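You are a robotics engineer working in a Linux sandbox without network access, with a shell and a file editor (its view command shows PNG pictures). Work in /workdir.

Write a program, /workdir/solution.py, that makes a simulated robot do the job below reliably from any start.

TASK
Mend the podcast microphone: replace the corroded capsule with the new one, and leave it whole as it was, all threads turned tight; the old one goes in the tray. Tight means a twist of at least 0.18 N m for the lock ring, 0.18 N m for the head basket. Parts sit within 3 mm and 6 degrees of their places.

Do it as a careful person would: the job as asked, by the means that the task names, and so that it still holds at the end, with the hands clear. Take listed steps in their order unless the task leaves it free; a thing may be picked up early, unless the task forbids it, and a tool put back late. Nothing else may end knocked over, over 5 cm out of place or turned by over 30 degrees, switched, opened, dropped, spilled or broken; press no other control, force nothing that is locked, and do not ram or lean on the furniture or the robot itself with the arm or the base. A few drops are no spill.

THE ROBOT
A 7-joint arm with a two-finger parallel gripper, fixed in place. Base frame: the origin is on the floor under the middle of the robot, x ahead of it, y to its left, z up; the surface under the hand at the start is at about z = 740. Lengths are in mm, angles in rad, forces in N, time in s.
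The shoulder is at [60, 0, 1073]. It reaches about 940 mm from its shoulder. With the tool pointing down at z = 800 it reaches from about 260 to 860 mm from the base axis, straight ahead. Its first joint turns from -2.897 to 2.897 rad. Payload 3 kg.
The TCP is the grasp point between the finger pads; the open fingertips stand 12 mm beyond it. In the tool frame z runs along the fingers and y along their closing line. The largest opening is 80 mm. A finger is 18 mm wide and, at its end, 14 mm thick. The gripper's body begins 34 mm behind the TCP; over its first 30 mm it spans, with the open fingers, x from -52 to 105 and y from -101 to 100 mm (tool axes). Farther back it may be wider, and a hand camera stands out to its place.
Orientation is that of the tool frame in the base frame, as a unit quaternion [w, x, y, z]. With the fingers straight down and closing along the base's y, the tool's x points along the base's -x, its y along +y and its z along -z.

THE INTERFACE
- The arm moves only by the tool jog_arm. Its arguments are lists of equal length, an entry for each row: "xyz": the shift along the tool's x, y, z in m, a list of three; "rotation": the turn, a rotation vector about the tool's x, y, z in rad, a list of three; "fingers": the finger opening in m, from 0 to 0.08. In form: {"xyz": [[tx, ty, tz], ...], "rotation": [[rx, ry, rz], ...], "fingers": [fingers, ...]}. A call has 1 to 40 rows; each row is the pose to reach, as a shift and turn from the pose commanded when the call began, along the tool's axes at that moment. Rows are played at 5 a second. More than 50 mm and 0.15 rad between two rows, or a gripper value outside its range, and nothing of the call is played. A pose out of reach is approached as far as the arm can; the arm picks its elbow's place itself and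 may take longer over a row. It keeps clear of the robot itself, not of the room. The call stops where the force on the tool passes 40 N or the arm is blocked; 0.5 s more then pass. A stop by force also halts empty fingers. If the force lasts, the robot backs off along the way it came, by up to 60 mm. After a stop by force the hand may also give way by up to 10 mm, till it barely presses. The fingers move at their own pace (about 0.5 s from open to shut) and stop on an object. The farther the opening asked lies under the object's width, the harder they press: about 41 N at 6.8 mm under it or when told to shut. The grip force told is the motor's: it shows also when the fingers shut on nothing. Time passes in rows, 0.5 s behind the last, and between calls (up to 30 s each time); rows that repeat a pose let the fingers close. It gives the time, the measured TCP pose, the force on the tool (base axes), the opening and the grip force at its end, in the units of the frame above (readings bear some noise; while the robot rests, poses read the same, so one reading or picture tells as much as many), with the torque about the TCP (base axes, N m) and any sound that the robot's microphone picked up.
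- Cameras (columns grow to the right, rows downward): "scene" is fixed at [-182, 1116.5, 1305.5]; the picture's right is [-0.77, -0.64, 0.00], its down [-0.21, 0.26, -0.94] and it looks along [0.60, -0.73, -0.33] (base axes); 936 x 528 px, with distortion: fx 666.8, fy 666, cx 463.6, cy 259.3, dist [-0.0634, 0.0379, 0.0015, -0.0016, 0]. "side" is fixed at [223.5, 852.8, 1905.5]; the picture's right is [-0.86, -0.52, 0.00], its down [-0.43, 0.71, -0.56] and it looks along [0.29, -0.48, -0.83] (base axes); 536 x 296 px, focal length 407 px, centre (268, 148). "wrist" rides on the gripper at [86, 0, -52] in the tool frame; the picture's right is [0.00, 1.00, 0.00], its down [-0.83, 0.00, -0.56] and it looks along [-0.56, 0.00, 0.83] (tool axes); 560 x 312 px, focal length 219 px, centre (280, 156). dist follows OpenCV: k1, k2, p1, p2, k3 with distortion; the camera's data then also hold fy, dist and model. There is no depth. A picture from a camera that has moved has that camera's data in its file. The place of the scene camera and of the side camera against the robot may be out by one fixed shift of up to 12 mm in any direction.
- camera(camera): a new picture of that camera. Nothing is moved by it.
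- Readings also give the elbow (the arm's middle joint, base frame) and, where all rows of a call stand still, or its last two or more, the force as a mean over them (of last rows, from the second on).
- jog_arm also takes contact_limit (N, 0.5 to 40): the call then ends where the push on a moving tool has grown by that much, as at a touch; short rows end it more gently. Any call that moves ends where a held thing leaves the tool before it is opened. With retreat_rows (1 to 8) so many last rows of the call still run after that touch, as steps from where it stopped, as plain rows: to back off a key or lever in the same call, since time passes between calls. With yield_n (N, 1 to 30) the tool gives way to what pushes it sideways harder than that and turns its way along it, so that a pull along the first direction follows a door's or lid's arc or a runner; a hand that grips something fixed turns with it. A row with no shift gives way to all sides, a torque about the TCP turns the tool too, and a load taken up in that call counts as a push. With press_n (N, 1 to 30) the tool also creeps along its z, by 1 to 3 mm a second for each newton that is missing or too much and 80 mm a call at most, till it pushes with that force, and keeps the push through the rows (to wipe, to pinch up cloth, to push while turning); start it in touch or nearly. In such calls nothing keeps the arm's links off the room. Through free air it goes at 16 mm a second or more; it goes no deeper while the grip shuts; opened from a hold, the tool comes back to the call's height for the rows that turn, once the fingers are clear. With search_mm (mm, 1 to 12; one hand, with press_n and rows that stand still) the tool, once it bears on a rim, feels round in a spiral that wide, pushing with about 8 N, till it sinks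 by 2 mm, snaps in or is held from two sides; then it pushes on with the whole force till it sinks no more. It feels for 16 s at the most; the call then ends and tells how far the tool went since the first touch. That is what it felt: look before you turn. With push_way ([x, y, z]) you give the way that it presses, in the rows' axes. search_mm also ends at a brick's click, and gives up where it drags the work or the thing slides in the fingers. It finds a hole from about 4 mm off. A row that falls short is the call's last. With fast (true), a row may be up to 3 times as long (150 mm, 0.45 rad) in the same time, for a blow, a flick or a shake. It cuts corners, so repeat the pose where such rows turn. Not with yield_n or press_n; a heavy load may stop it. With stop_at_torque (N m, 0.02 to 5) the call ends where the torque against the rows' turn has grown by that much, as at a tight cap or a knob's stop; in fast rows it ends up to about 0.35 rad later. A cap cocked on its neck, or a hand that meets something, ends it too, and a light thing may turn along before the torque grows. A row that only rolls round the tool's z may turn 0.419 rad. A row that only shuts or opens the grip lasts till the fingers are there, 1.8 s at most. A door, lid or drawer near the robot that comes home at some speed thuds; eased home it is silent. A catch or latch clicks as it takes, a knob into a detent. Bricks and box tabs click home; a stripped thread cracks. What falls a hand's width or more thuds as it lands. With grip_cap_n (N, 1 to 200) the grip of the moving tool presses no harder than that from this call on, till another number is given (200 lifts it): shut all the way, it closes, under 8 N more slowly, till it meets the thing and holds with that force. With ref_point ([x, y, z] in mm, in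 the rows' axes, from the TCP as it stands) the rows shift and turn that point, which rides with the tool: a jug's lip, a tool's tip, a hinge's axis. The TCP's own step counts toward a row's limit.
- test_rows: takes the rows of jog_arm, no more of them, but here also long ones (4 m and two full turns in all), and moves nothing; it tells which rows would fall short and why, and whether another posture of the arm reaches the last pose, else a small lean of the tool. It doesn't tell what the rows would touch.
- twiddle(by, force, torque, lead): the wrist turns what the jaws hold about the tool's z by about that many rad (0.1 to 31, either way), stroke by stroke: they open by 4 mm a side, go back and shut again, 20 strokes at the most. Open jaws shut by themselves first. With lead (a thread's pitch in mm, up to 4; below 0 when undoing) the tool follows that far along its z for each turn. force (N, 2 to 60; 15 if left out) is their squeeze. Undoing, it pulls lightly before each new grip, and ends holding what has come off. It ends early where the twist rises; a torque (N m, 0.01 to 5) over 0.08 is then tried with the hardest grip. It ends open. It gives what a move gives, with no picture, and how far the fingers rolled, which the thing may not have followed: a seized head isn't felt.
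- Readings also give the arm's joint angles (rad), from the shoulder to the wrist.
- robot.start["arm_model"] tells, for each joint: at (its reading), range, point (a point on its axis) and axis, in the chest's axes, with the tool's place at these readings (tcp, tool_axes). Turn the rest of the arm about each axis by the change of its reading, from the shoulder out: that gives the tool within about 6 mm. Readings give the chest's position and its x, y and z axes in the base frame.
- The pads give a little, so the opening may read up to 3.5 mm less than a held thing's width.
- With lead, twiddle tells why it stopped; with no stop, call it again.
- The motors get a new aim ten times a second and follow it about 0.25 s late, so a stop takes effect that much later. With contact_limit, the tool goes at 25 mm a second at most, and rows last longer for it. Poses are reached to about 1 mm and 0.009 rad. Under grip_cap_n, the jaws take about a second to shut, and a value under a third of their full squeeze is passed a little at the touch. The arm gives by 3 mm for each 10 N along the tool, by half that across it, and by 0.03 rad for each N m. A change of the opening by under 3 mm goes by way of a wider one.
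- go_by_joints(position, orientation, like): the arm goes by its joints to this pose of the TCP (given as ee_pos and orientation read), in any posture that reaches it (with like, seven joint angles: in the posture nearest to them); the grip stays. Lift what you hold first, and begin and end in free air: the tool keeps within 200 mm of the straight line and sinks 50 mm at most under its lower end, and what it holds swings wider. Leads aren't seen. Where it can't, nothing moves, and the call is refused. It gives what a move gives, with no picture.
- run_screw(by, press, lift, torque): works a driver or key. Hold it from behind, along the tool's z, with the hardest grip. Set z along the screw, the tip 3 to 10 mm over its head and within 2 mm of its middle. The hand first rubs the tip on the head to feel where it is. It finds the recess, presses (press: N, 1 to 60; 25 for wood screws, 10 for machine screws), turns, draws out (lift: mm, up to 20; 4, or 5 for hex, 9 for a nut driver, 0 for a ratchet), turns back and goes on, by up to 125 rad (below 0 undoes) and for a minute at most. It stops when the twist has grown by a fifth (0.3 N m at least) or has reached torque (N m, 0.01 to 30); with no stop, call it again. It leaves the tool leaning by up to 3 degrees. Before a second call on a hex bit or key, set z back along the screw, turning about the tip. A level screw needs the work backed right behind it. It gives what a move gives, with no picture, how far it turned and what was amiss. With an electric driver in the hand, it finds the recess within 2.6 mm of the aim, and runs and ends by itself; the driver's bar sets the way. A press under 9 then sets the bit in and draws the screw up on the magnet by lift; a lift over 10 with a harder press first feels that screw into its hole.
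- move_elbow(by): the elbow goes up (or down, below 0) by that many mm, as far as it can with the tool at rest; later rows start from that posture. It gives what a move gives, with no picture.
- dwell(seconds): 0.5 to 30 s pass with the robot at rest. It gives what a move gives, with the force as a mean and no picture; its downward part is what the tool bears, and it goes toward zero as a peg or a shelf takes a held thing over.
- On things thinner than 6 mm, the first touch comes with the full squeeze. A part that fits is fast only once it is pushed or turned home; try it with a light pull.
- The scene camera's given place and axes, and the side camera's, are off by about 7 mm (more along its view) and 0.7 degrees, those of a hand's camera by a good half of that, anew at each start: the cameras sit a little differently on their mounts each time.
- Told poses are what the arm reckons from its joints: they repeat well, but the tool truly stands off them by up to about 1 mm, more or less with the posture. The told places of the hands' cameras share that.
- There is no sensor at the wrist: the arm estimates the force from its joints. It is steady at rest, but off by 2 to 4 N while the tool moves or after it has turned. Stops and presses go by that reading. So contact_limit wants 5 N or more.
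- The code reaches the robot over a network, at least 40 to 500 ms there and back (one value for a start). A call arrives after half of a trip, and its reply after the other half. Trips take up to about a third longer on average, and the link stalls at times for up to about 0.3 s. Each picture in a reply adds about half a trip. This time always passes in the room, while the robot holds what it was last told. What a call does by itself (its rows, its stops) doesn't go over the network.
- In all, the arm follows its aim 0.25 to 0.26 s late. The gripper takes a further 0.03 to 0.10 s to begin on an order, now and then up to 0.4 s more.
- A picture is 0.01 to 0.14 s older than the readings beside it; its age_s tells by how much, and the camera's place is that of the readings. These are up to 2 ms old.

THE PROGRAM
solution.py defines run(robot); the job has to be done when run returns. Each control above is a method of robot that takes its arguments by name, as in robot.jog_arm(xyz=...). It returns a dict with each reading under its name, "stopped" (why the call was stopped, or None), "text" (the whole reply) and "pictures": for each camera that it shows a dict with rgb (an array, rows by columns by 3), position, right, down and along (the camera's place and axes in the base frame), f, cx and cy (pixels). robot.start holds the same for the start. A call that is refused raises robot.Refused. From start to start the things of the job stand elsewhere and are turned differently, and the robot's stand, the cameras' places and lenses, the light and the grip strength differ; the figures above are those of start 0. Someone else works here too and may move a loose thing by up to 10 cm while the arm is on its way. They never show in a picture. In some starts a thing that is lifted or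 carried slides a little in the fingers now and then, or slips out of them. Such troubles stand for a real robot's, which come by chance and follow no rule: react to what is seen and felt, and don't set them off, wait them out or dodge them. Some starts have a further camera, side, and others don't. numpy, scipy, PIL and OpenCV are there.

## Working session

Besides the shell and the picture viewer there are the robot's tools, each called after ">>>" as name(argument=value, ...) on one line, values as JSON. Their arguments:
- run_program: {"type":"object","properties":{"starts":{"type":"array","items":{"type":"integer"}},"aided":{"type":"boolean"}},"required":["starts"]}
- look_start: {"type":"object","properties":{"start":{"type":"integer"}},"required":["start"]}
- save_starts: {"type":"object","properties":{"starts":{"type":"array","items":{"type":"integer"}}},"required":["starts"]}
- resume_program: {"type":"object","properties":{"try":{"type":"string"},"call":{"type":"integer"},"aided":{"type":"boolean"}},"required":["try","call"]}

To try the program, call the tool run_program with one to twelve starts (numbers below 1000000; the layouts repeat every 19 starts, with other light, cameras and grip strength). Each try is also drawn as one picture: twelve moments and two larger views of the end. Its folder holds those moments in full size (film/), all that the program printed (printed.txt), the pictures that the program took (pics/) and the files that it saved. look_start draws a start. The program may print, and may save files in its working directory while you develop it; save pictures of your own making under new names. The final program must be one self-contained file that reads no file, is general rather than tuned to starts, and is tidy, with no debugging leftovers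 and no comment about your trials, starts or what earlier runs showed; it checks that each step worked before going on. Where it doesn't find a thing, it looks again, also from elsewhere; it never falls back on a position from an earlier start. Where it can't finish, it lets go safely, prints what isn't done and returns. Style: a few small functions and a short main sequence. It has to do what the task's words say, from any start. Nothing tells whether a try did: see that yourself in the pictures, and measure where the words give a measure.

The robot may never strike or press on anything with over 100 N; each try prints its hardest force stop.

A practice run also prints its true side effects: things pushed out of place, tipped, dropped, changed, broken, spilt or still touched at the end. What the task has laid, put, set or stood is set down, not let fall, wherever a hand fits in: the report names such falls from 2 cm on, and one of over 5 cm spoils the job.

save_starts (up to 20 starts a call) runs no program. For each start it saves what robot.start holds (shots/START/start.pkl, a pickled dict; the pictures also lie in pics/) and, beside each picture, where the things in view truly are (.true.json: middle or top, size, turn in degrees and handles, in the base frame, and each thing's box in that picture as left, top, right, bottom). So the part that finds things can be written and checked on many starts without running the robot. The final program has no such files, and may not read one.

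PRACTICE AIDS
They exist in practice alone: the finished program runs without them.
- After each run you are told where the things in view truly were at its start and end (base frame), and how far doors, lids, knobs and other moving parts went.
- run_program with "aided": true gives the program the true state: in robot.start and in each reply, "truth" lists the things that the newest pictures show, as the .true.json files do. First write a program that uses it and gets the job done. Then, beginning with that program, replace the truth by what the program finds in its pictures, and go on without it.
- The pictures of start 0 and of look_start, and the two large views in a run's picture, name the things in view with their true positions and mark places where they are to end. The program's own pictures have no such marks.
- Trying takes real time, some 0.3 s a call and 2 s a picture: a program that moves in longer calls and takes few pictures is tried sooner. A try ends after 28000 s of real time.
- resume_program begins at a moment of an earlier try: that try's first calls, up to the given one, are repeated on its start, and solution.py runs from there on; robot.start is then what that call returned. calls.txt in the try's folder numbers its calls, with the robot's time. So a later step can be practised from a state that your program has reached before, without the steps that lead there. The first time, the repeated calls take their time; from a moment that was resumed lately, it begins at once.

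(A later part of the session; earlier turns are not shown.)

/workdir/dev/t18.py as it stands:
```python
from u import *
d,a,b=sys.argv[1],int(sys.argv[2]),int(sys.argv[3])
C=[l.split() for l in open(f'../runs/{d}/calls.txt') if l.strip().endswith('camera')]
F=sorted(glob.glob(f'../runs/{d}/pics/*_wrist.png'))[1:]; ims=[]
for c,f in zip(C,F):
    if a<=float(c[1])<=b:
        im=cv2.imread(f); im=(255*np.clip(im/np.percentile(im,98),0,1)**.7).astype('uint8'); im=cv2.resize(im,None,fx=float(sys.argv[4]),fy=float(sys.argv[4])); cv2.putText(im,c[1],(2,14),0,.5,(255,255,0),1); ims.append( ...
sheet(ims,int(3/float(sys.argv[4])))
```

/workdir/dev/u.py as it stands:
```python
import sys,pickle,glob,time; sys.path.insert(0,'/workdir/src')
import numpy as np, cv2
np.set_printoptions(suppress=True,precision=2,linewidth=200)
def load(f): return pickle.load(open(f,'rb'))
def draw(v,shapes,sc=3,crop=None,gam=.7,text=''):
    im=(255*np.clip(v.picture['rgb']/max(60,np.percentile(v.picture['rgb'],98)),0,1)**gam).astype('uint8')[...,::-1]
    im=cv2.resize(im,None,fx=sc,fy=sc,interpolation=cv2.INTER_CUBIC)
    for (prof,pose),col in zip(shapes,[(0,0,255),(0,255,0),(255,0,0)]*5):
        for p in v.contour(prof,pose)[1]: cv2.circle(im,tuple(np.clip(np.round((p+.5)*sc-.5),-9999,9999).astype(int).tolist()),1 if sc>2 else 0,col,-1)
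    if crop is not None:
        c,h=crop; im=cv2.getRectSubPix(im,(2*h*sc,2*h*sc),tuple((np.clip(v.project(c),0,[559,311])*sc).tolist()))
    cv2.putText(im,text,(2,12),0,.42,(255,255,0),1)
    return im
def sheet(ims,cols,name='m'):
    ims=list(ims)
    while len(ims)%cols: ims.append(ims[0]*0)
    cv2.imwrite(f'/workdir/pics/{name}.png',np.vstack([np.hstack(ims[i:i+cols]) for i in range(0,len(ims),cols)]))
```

>>> run_program(starts=[85,86,87,88,89,90,91,92,93,94])

```text
start 85: the program ran to its end; ended at 720 s after 387 calls; force stops 0; side effects: none; picture: runs/050_start85/film.png
truly, at the start (base frame, mm): new capsule middle [516.0, 619.0, 772.0], turned 45.0 degrees; head basket middle [530.0, 410.0, 846.0], turned -90.0 degrees; tray top [530.0, 120.0, 758.0], turned -90.0 degrees; red scrap tray middle [530.0, 120.0, 765.0], turned -90.0 degrees
truly, at the end (base frame, mm): new capsule middle [529.0, 410.0, 841.0], turned 32.0 degrees; head basket middle [530.0, 410.0, 846.0], turned 139.0 degrees; corroded capsule middle [530.0, 120.0, 776.0], turned -117.0 degrees; tray top [530.0, 120.0, 758.0], turned -90.0 degrees; podcast microphone middle [530.0, 410.0, 793.0], turned -90.0 degrees; beige kit board middle [580.0, 410.0, 753.0], turned -90.0 degrees; microphone leaflet middle [854.0, 449.0, 873.0], turned -88.0 degrees; red scrap tray middle [530.0, 120.0, 765.0], turned -90.0 degrees
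the lock ring is tight: 0.58 N m
the head basket is tight: 0.40 N m
the microphone is mended

start 86: the program ran to its end; ended at 806 s after 426 calls; force stops 0; side effects: none; picture: runs/050_start86/film.png
truly, at the start (base frame, mm): new capsule middle [594.0, 565.0, 772.0], turned -117.0 degrees; head basket middle [530.0, 260.0, 846.0], turned -90.0 degrees; tray top [530.0, -30.0, 758.0], turned -90.0 degrees; podcast microphone middle [530.0, 260.0, 793.0], turned -90.0 degrees; beige kit board middle [580.0, 260.0, 753.0], turned -90.0 degrees; red scrap tray middle [530.0, -30.0, 765.0], turned -90.0 degrees; microphone leaflet middle [857.0, 368.0, 873.0], turned -88.0 degrees
truly, at the end (base frame, mm): new capsule middle [531.0, 260.0, 841.0], turned -135.0 degrees; head basket middle [530.0, 260.0, 846.0], turned 142.0 degrees; corroded capsule middle [530.0, -31.0, 776.0], turned -123.0 degrees; tray top [530.0, -30.0, 758.0], turned -90.0 degrees; podcast microphone middle [530.0, 260.0, 793.0], turned -90.0 degrees; beige kit board middle [580.0, 260.0, 753.0], turned -90.0 degrees; red scrap tray middle [530.0, -30.0, 765.0], turned -90.0 degrees; microphone leaflet middle [857.0, 368.0, 873.0], turned -88.0 degrees
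the lock ring is tight: 0.45 N m
the head basket is tight: 0.55 N m
the microphone is mended

start 87: the program ran to its end; ended at 832 s after 446 calls; force stops 0; side effects: none; picture: runs/050_start87/film.png
truly, at the start (base frame, mm): new capsule middle [506.0, 532.0, 772.0], turned 179.0 degrees; head basket middle [530.0, 360.0, 846.0], turned -90.0 degrees; tray top [530.0, 70.0, 758.0], turned -90.0 degrees; red scrap tray middle [530.0, 70.0, 765.0], turned -90.0 degrees; folded yellow t-shirt middle [763.0, -160.0, 777.0], turned -89.0 degrees; folded yellow t-shirt middle [772.0, -167.0, 756.0], turned -91.0 degrees; pile board middle [770.0, -165.0, 743.0], turned -90.0 degrees
truly, at the end (base frame, mm): new capsule middle [531.0, 359.0, 841.0], turned -85.0 degrees; head basket middle [530.0, 360.0, 846.0], turned 135.0 degrees; corroded capsule middle [531.0, 70.0, 776.0], turned -107.0 degrees; tray top [530.0, 70.0, 758.0], turned -90.0 degrees; podcast microphone middle [530.0, 360.0, 793.0], turned -90.0 degrees; beige kit board middle [580.0, 360.0, 753.0], turned -90.0 degrees; microphone leaflet middle [851.0, 335.0, 873.0], turned -91.0 degrees; red scrap tray middle [530.0, 70.0, 765.0], turned -90.0 degrees
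the lock ring is tight: 0.30 N m
the head basket is tight: 0.34 N m
the microphone is mended

start 88: the program ran to its end; ended at 718 s after 391 calls; force stops 0; side effects: none; picture: runs/050_start88/film.png
truly, at the start (base frame, mm): new capsule middle [547.0, 549.0, 772.0], turned -19.0 degrees; head basket middle [580.0, 410.0, 846.0], turned -90.0 degrees; tray top [580.0, 120.0, 758.0], turned -90.0 degrees; podcast microphone middle [580.0, 410.0, 793.0], turned -90.0 degrees
truly, at the end (base frame, mm): new capsule middle [579.0, 410.0, 841.0], turned -30.0 degrees; head basket middle [580.0, 410.0, 846.0], turned 137.0 degrees; corroded capsule middle [582.0, 120.0, 776.0], turned -114.0 degrees; tray top [580.0, 120.0, 758.0], turned -90.0 degrees; podcast microphone middle [580.0, 410.0, 793.0], turned -90.0 degrees; beige kit board middle [630.0, 410.0, 753.0], turned -90.0 degrees; microphone leaflet middle [909.0, 453.0, 873.0], turned -90.0 degrees; red scrap tray middle [580.0, 120.0, 765.0], turned -90.0 degrees
the lock ring is tight: 0.45 N m
the head basket is tight: 0.41 N m
the microphone is mended

start 89: the program ran to its end; ended at 838 s after 433 calls; force stops 0; side effects: none; picture: runs/050_start89/film.png
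truly, at the start (base frame, mm): new capsule middle [252.0, 699.0, 772.0], turned -9.0 degrees; head basket middle [545.0, 488.0, 846.0], turned -45.0 degrees; tray top [750.0, 283.0, 758.0], turned -45.0 degrees
truly, at the end (base frame, mm): new capsule middle [545.0, 487.0, 841.0], turned -39.0 degrees; head basket middle [545.0, 487.0, 846.0], turned -145.0 degrees; corroded capsule middle [752.0, 280.0, 776.0], turned -68.0 degrees; tray top [750.0, 283.0, 758.0], turned -45.0 degrees; podcast microphone middle [545.0, 487.0, 793.0], turned -46.0 degrees; beige kit board middle [580.0, 523.0, 753.0], turned -45.0 degrees; red scrap tray middle [750.0, 283.0, 765.0], turned -45.0 degrees; microphone leaflet middle [779.0, 734.0, 873.0], turned -42.0 degrees
the lock ring is tight: 0.30 N m
the head basket is tight: 0.52 N m
the microphone is mended

start 90: the program ran to its end; ended at 716 s after 397 calls; force stops 0; side effects: none; picture: runs/050_start90/film.png
truly, at the start (base frame, mm): new capsule middle [541.0, 563.0, 772.0], turned 12.0 degrees; head basket middle [530.0, 210.0, 846.0], turned -90.0 degrees; tray top [530.0, -80.0, 758.0], turned -90.0 degrees; red scrap tray middle [530.0, -80.0, 765.0], turned -90.0 degrees; podcast microphone middle [530.0, 210.0, 793.0], turned -90.0 degrees
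truly, at the end (base frame, mm): new capsule middle [530.0, 210.0, 841.0], turned -15.0 degrees; head basket middle [530.0, 210.0, 846.0], turned 137.0 degrees; corroded capsule middle [529.0, -80.0, 776.0], turned -112.0 degrees; tray top [530.0, -80.0, 758.0], turned -90.0 degrees; podcast microphone middle [530.0, 210.0, 793.0], turned -91.0 degrees; beige kit board middle [580.0, 210.0, 753.0], turned -90.0 degrees; red scrap tray middle [530.0, -80.0, 765.0], turned -90.0 degrees; microphone leaflet middle [869.0, 148.0, 873.0], turned -93.0 degrees
the lock ring is tight: 0.50 N m
the head basket is tight: 0.52 N m
the microphone is mended

start 91: the program ran to its end; ended at 769 s after 425 calls; force stops 0; side effects: none; picture: runs/050_start91/film.png
truly, at the start (base frame, mm): new capsule middle [570.0, 553.0, 772.0], turned -97.0 degrees; head basket middle [530.0, 360.0, 846.0], turned -90.0 degrees; tray top [530.0, 70.0, 758.0], turned -90.0 degrees; podcast microphone middle [530.0, 360.0, 793.0], turned -90.0 degrees; beige kit board middle [580.0, 360.0, 753.0], turned -90.0 degrees; red scrap tray middle [530.0, 70.0, 765.0], turned -90.0 degrees
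truly, at the end (base frame, mm): new capsule middle [530.0, 360.0, 841.0], turned -108.0 degrees; head basket middle [530.0, 360.0, 846.0], turned 136.0 degrees; corroded capsule middle [531.0, 71.0, 776.0], turned -107.0 degrees; tray top [530.0, 70.0, 758.0], turned -90.0 degrees; podcast microphone middle [530.0, 360.0, 793.0], turned -90.0 degrees; beige kit board middle [580.0, 360.0, 753.0], turned -90.0 degrees; red scrap tray middle [530.0, 70.0, 765.0], turned -90.0 degrees; microphone leaflet middle [877.0, 401.0, 873.0], turned -89.0 degrees
the lock ring is tight: 0.43 N m
the head basket is tight: 0.35 N m
the microphone is mended

start 92: the program ran to its end; ended at 806 s after 436 calls; force stops 0; side effects: none; picture: runs/050_start92/film.png
truly, at the start (base frame, mm): new capsule middle [340.0, 727.0, 753.0], turned 50.0 degrees; head basket middle [615.0, 417.0, 846.0], turned -45.0 degrees; tray top [820.0, 212.0, 758.0], turned -45.0 degrees; podcast microphone middle [615.0, 417.0, 793.0], turned -45.0 degrees
truly, at the end (base frame, mm): new capsule middle [615.0, 418.0, 841.0], turned 159.0 degrees; head basket middle [615.0, 418.0, 846.0], turned -178.0 degrees; corroded capsule middle [823.0, 212.0, 776.0], turned -55.0 degrees; tray top [820.0, 212.0, 758.0], turned -45.0 degrees; podcast microphone middle [615.0, 418.0, 793.0], turned -45.0 degrees; beige kit board middle [651.0, 453.0, 753.0], turned -45.0 degrees; red scrap tray middle [820.0, 212.0, 765.0], turned -45.0 degrees; microphone leaflet middle [827.0, 680.0, 873.0], turned -46.0 degrees
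the lock ring is tight: 0.63 N m
the head basket is tight: 0.59 N m
the microphone is mended

start 93: the program ran to its end; ended at 785 s after 412 calls; force stops 0; side effects: none; picture: runs/050_start93/film.png
truly, at the start (base frame, mm): new capsule middle [735.0, 577.0, 772.0], turned 38.0 degrees; head basket middle [680.0, 210.0, 846.0], turned -90.0 degrees; tray top [680.0, -80.0, 758.0], turned -90.0 degrees; red scrap tray middle [680.0, -80.0, 765.0], turned -90.0 degrees; podcast microphone middle [680.0, 210.0, 793.0], turned -90.0 degrees
truly, at the end (base frame, mm): new capsule middle [680.0, 211.0, 841.0], turned 112.0 degrees; head basket middle [680.0, 211.0, 846.0], turned 134.0 degrees; corroded capsule middle [680.0, -80.0, 776.0], turned -104.0 degrees; tray top [680.0, -80.0, 758.0], turned -90.0 degrees; podcast microphone middle [680.0, 211.0, 793.0], turned -91.0 degrees; beige kit board middle [730.0, 210.0, 753.0], turned -90.0 degrees; microphone leaflet middle [1001.0, 267.0, 873.0], turned -88.0 degrees; red scrap tray middle [680.0, -80.0, 765.0], turned -90.0 degrees
the lock ring is tight: 0.78 N m
the head basket is tight: 0.55 N m
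the microphone is mended

start 94: the program ran to its end; ended at 916 s after 468 calls; force stops 0; side effects: none; picture: runs/050_start94/film.png
truly, at the start (base frame, mm): new capsule middle [569.0, 529.0, 772.0], turned -40.0 degrees; head basket middle [530.0, 310.0, 846.0], turned -90.0 degrees; tray top [530.0, 20.0, 758.0], turned -90.0 degrees; red scrap tray middle [530.0, 20.0, 765.0], turned -90.0 degrees; folded yellow t-shirt middle [763.0, -210.0, 777.0], turned -89.0 degrees; folded yellow t-shirt middle [772.0, -217.0, 756.0], turned -91.0 degrees; pile board middle [770.0, -215.0, 743.0], turned -90.0 degrees
truly, at the end (base frame, mm): new capsule middle [530.0, 309.0, 841.0], turned -86.0 degrees; head basket middle [530.0, 310.0, 846.0], turned 137.0 degrees; corroded capsule middle [530.0, 20.0, 776.0], turned -110.0 degrees; tray top [530.0, 20.0, 758.0], turned -90.0 degrees; podcast microphone middle [530.0, 310.0, 793.0], turned -90.0 degrees; beige kit board middle [580.0, 310.0, 753.0], turned -90.0 degrees; red scrap tray middle [530.0, 20.0, 765.0], turned -90.0 degrees; microphone leaflet middle [863.0, 245.0, 873.0], turned -93.0 degrees
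setback: it slipped out of the fingers
the lock ring is tight: 0.59 N m
the head basket is tight: 0.36 N m
the microphone is mended
```

```bash
cd /workdir; grep -n -E 'dwell|go_by' runs/049_start84/calls.txt; cd dev; python3 t18.py 049_start84 330 830 0.45; cp ../pics/m.png ../pics/m84.png; cp -r ../src src_049
```

```text
212:212 464.1 s dwell
248:248 559.6 s go_by_joints
249:249 561.5 s dwell
282:282 654.7 s go_by_joints
283:283 656.6 s dwell
```

```bash
cd /workdir; t=$(grep dwell runs/050_start94/calls.txt | head -1 | awk '{print int($2)}'); echo $t; cd dev; python3 t18.py 050_start94 $((t-25)) $((t+260)) 0.45; cp ../pics/m.png ../pics/m94.png; cd ..
python3 - <<'E'
import cv2, glob, numpy as np
ims=[]
for d in sorted(glob.glob('runs/049_*')+glob.glob('runs/050_*')):
    im=cv2.imread(d+'/film.png')[619:980,0:640]; im=cv2.resize(im,None,fx=.62,fy=.62); cv2.putText(im,d[-2:],(4,20),0,.7,(0,255,255),2); ims.append(im)
cv2.imwrite('pics/ends.png',np.vstack([np.hstack(ims[i:i+4]) for i in range(0,20,4)]))
E
cmp solution.py runs/050_start94/solution.py && cmp solution.py runs/049_start76/solution.py && echo same; grep -n -i -E 'truth|open\(|pickle|imwrite|debug|trial' solution.py
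```

```text
386
same
398:    def in_the_open(self, point):
699:            if self.first_chart.in_the_open(point):
```

View /workdir/pics/m84.png

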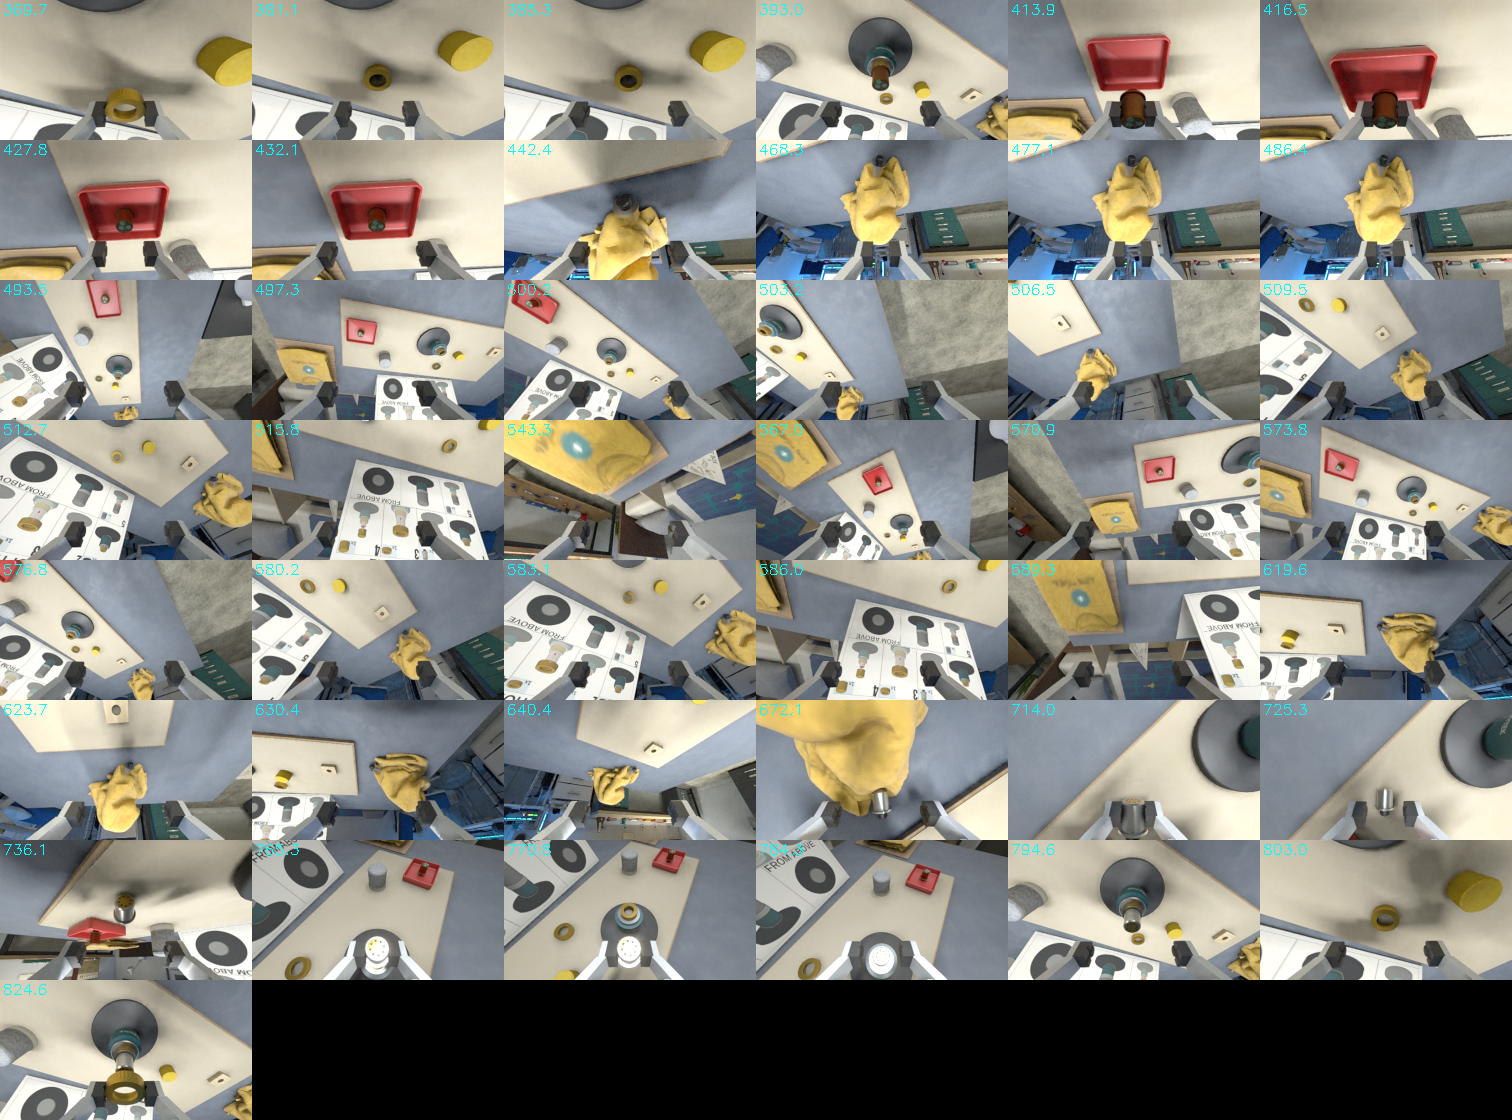

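View /workdir/pics/m94.png

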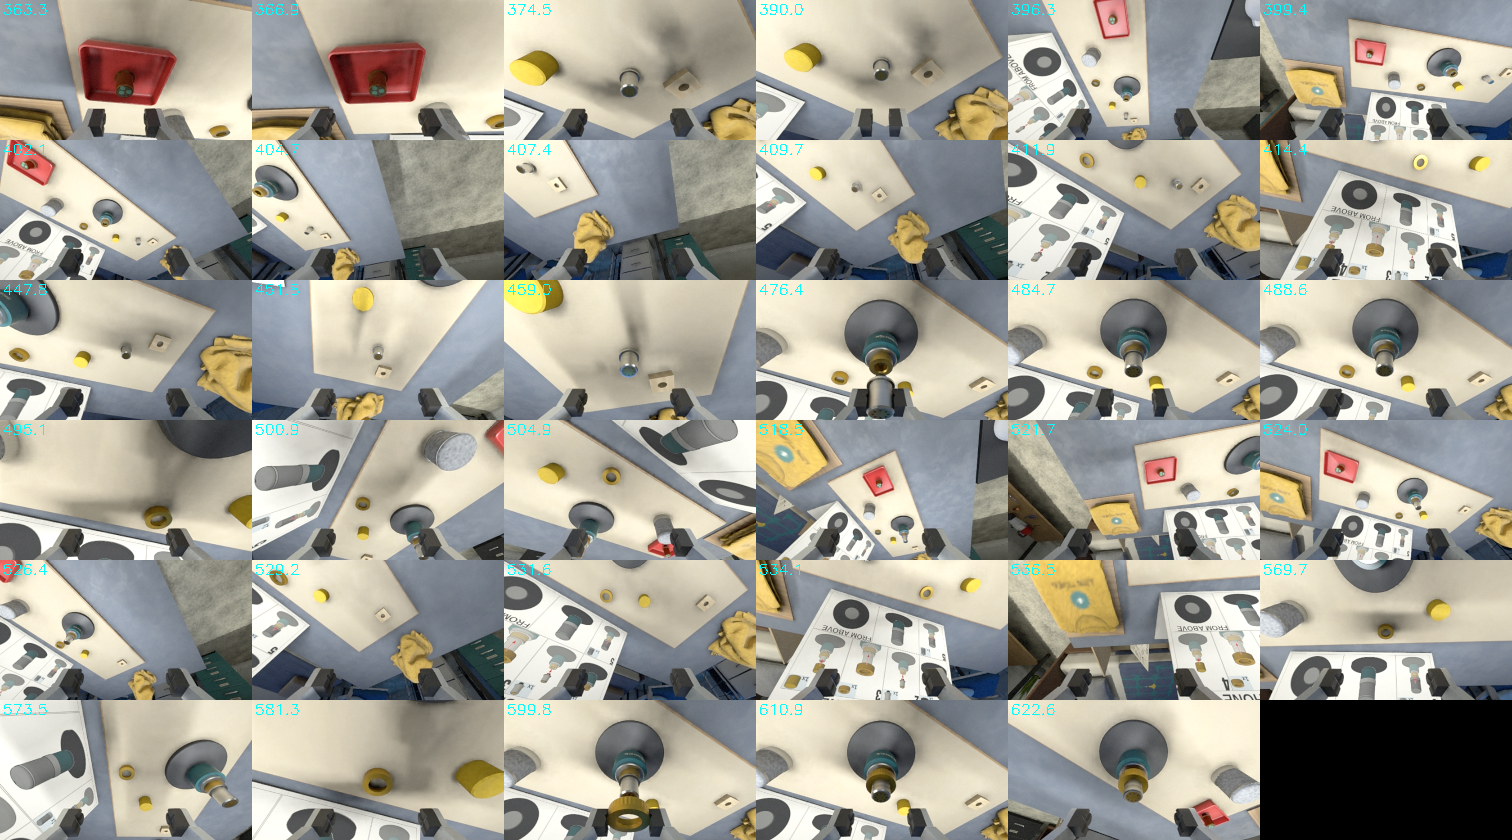

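View /workdir/pics/ends.png

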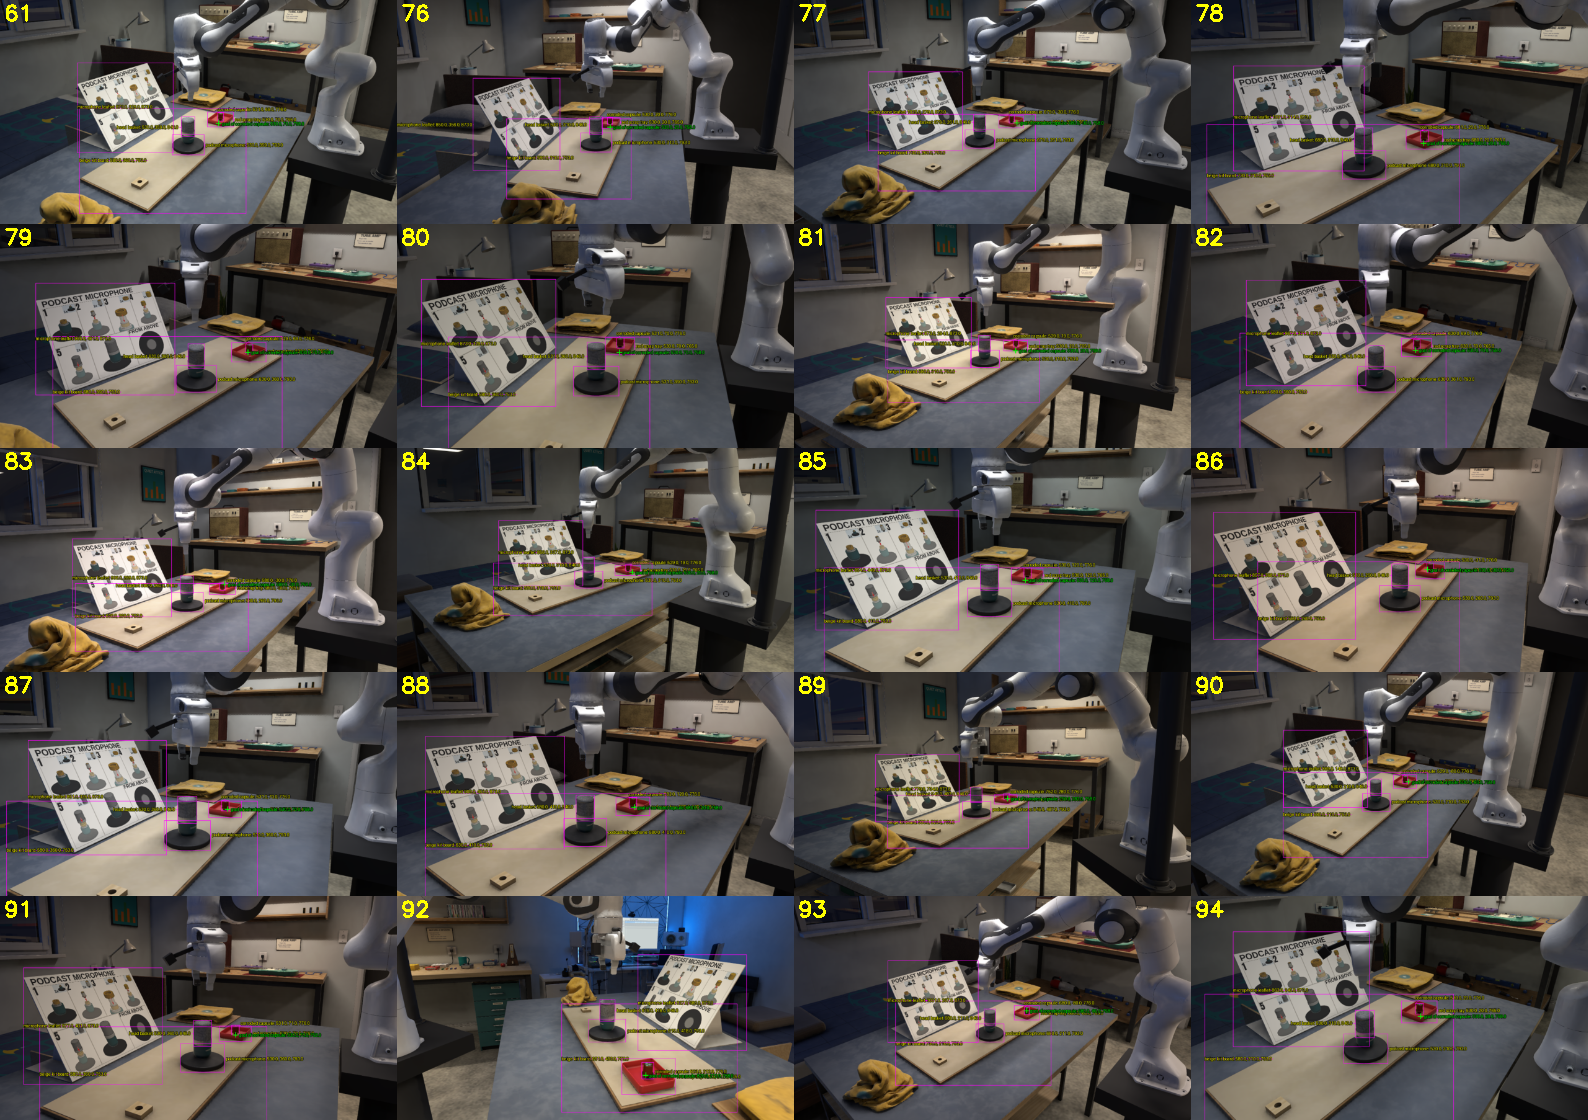

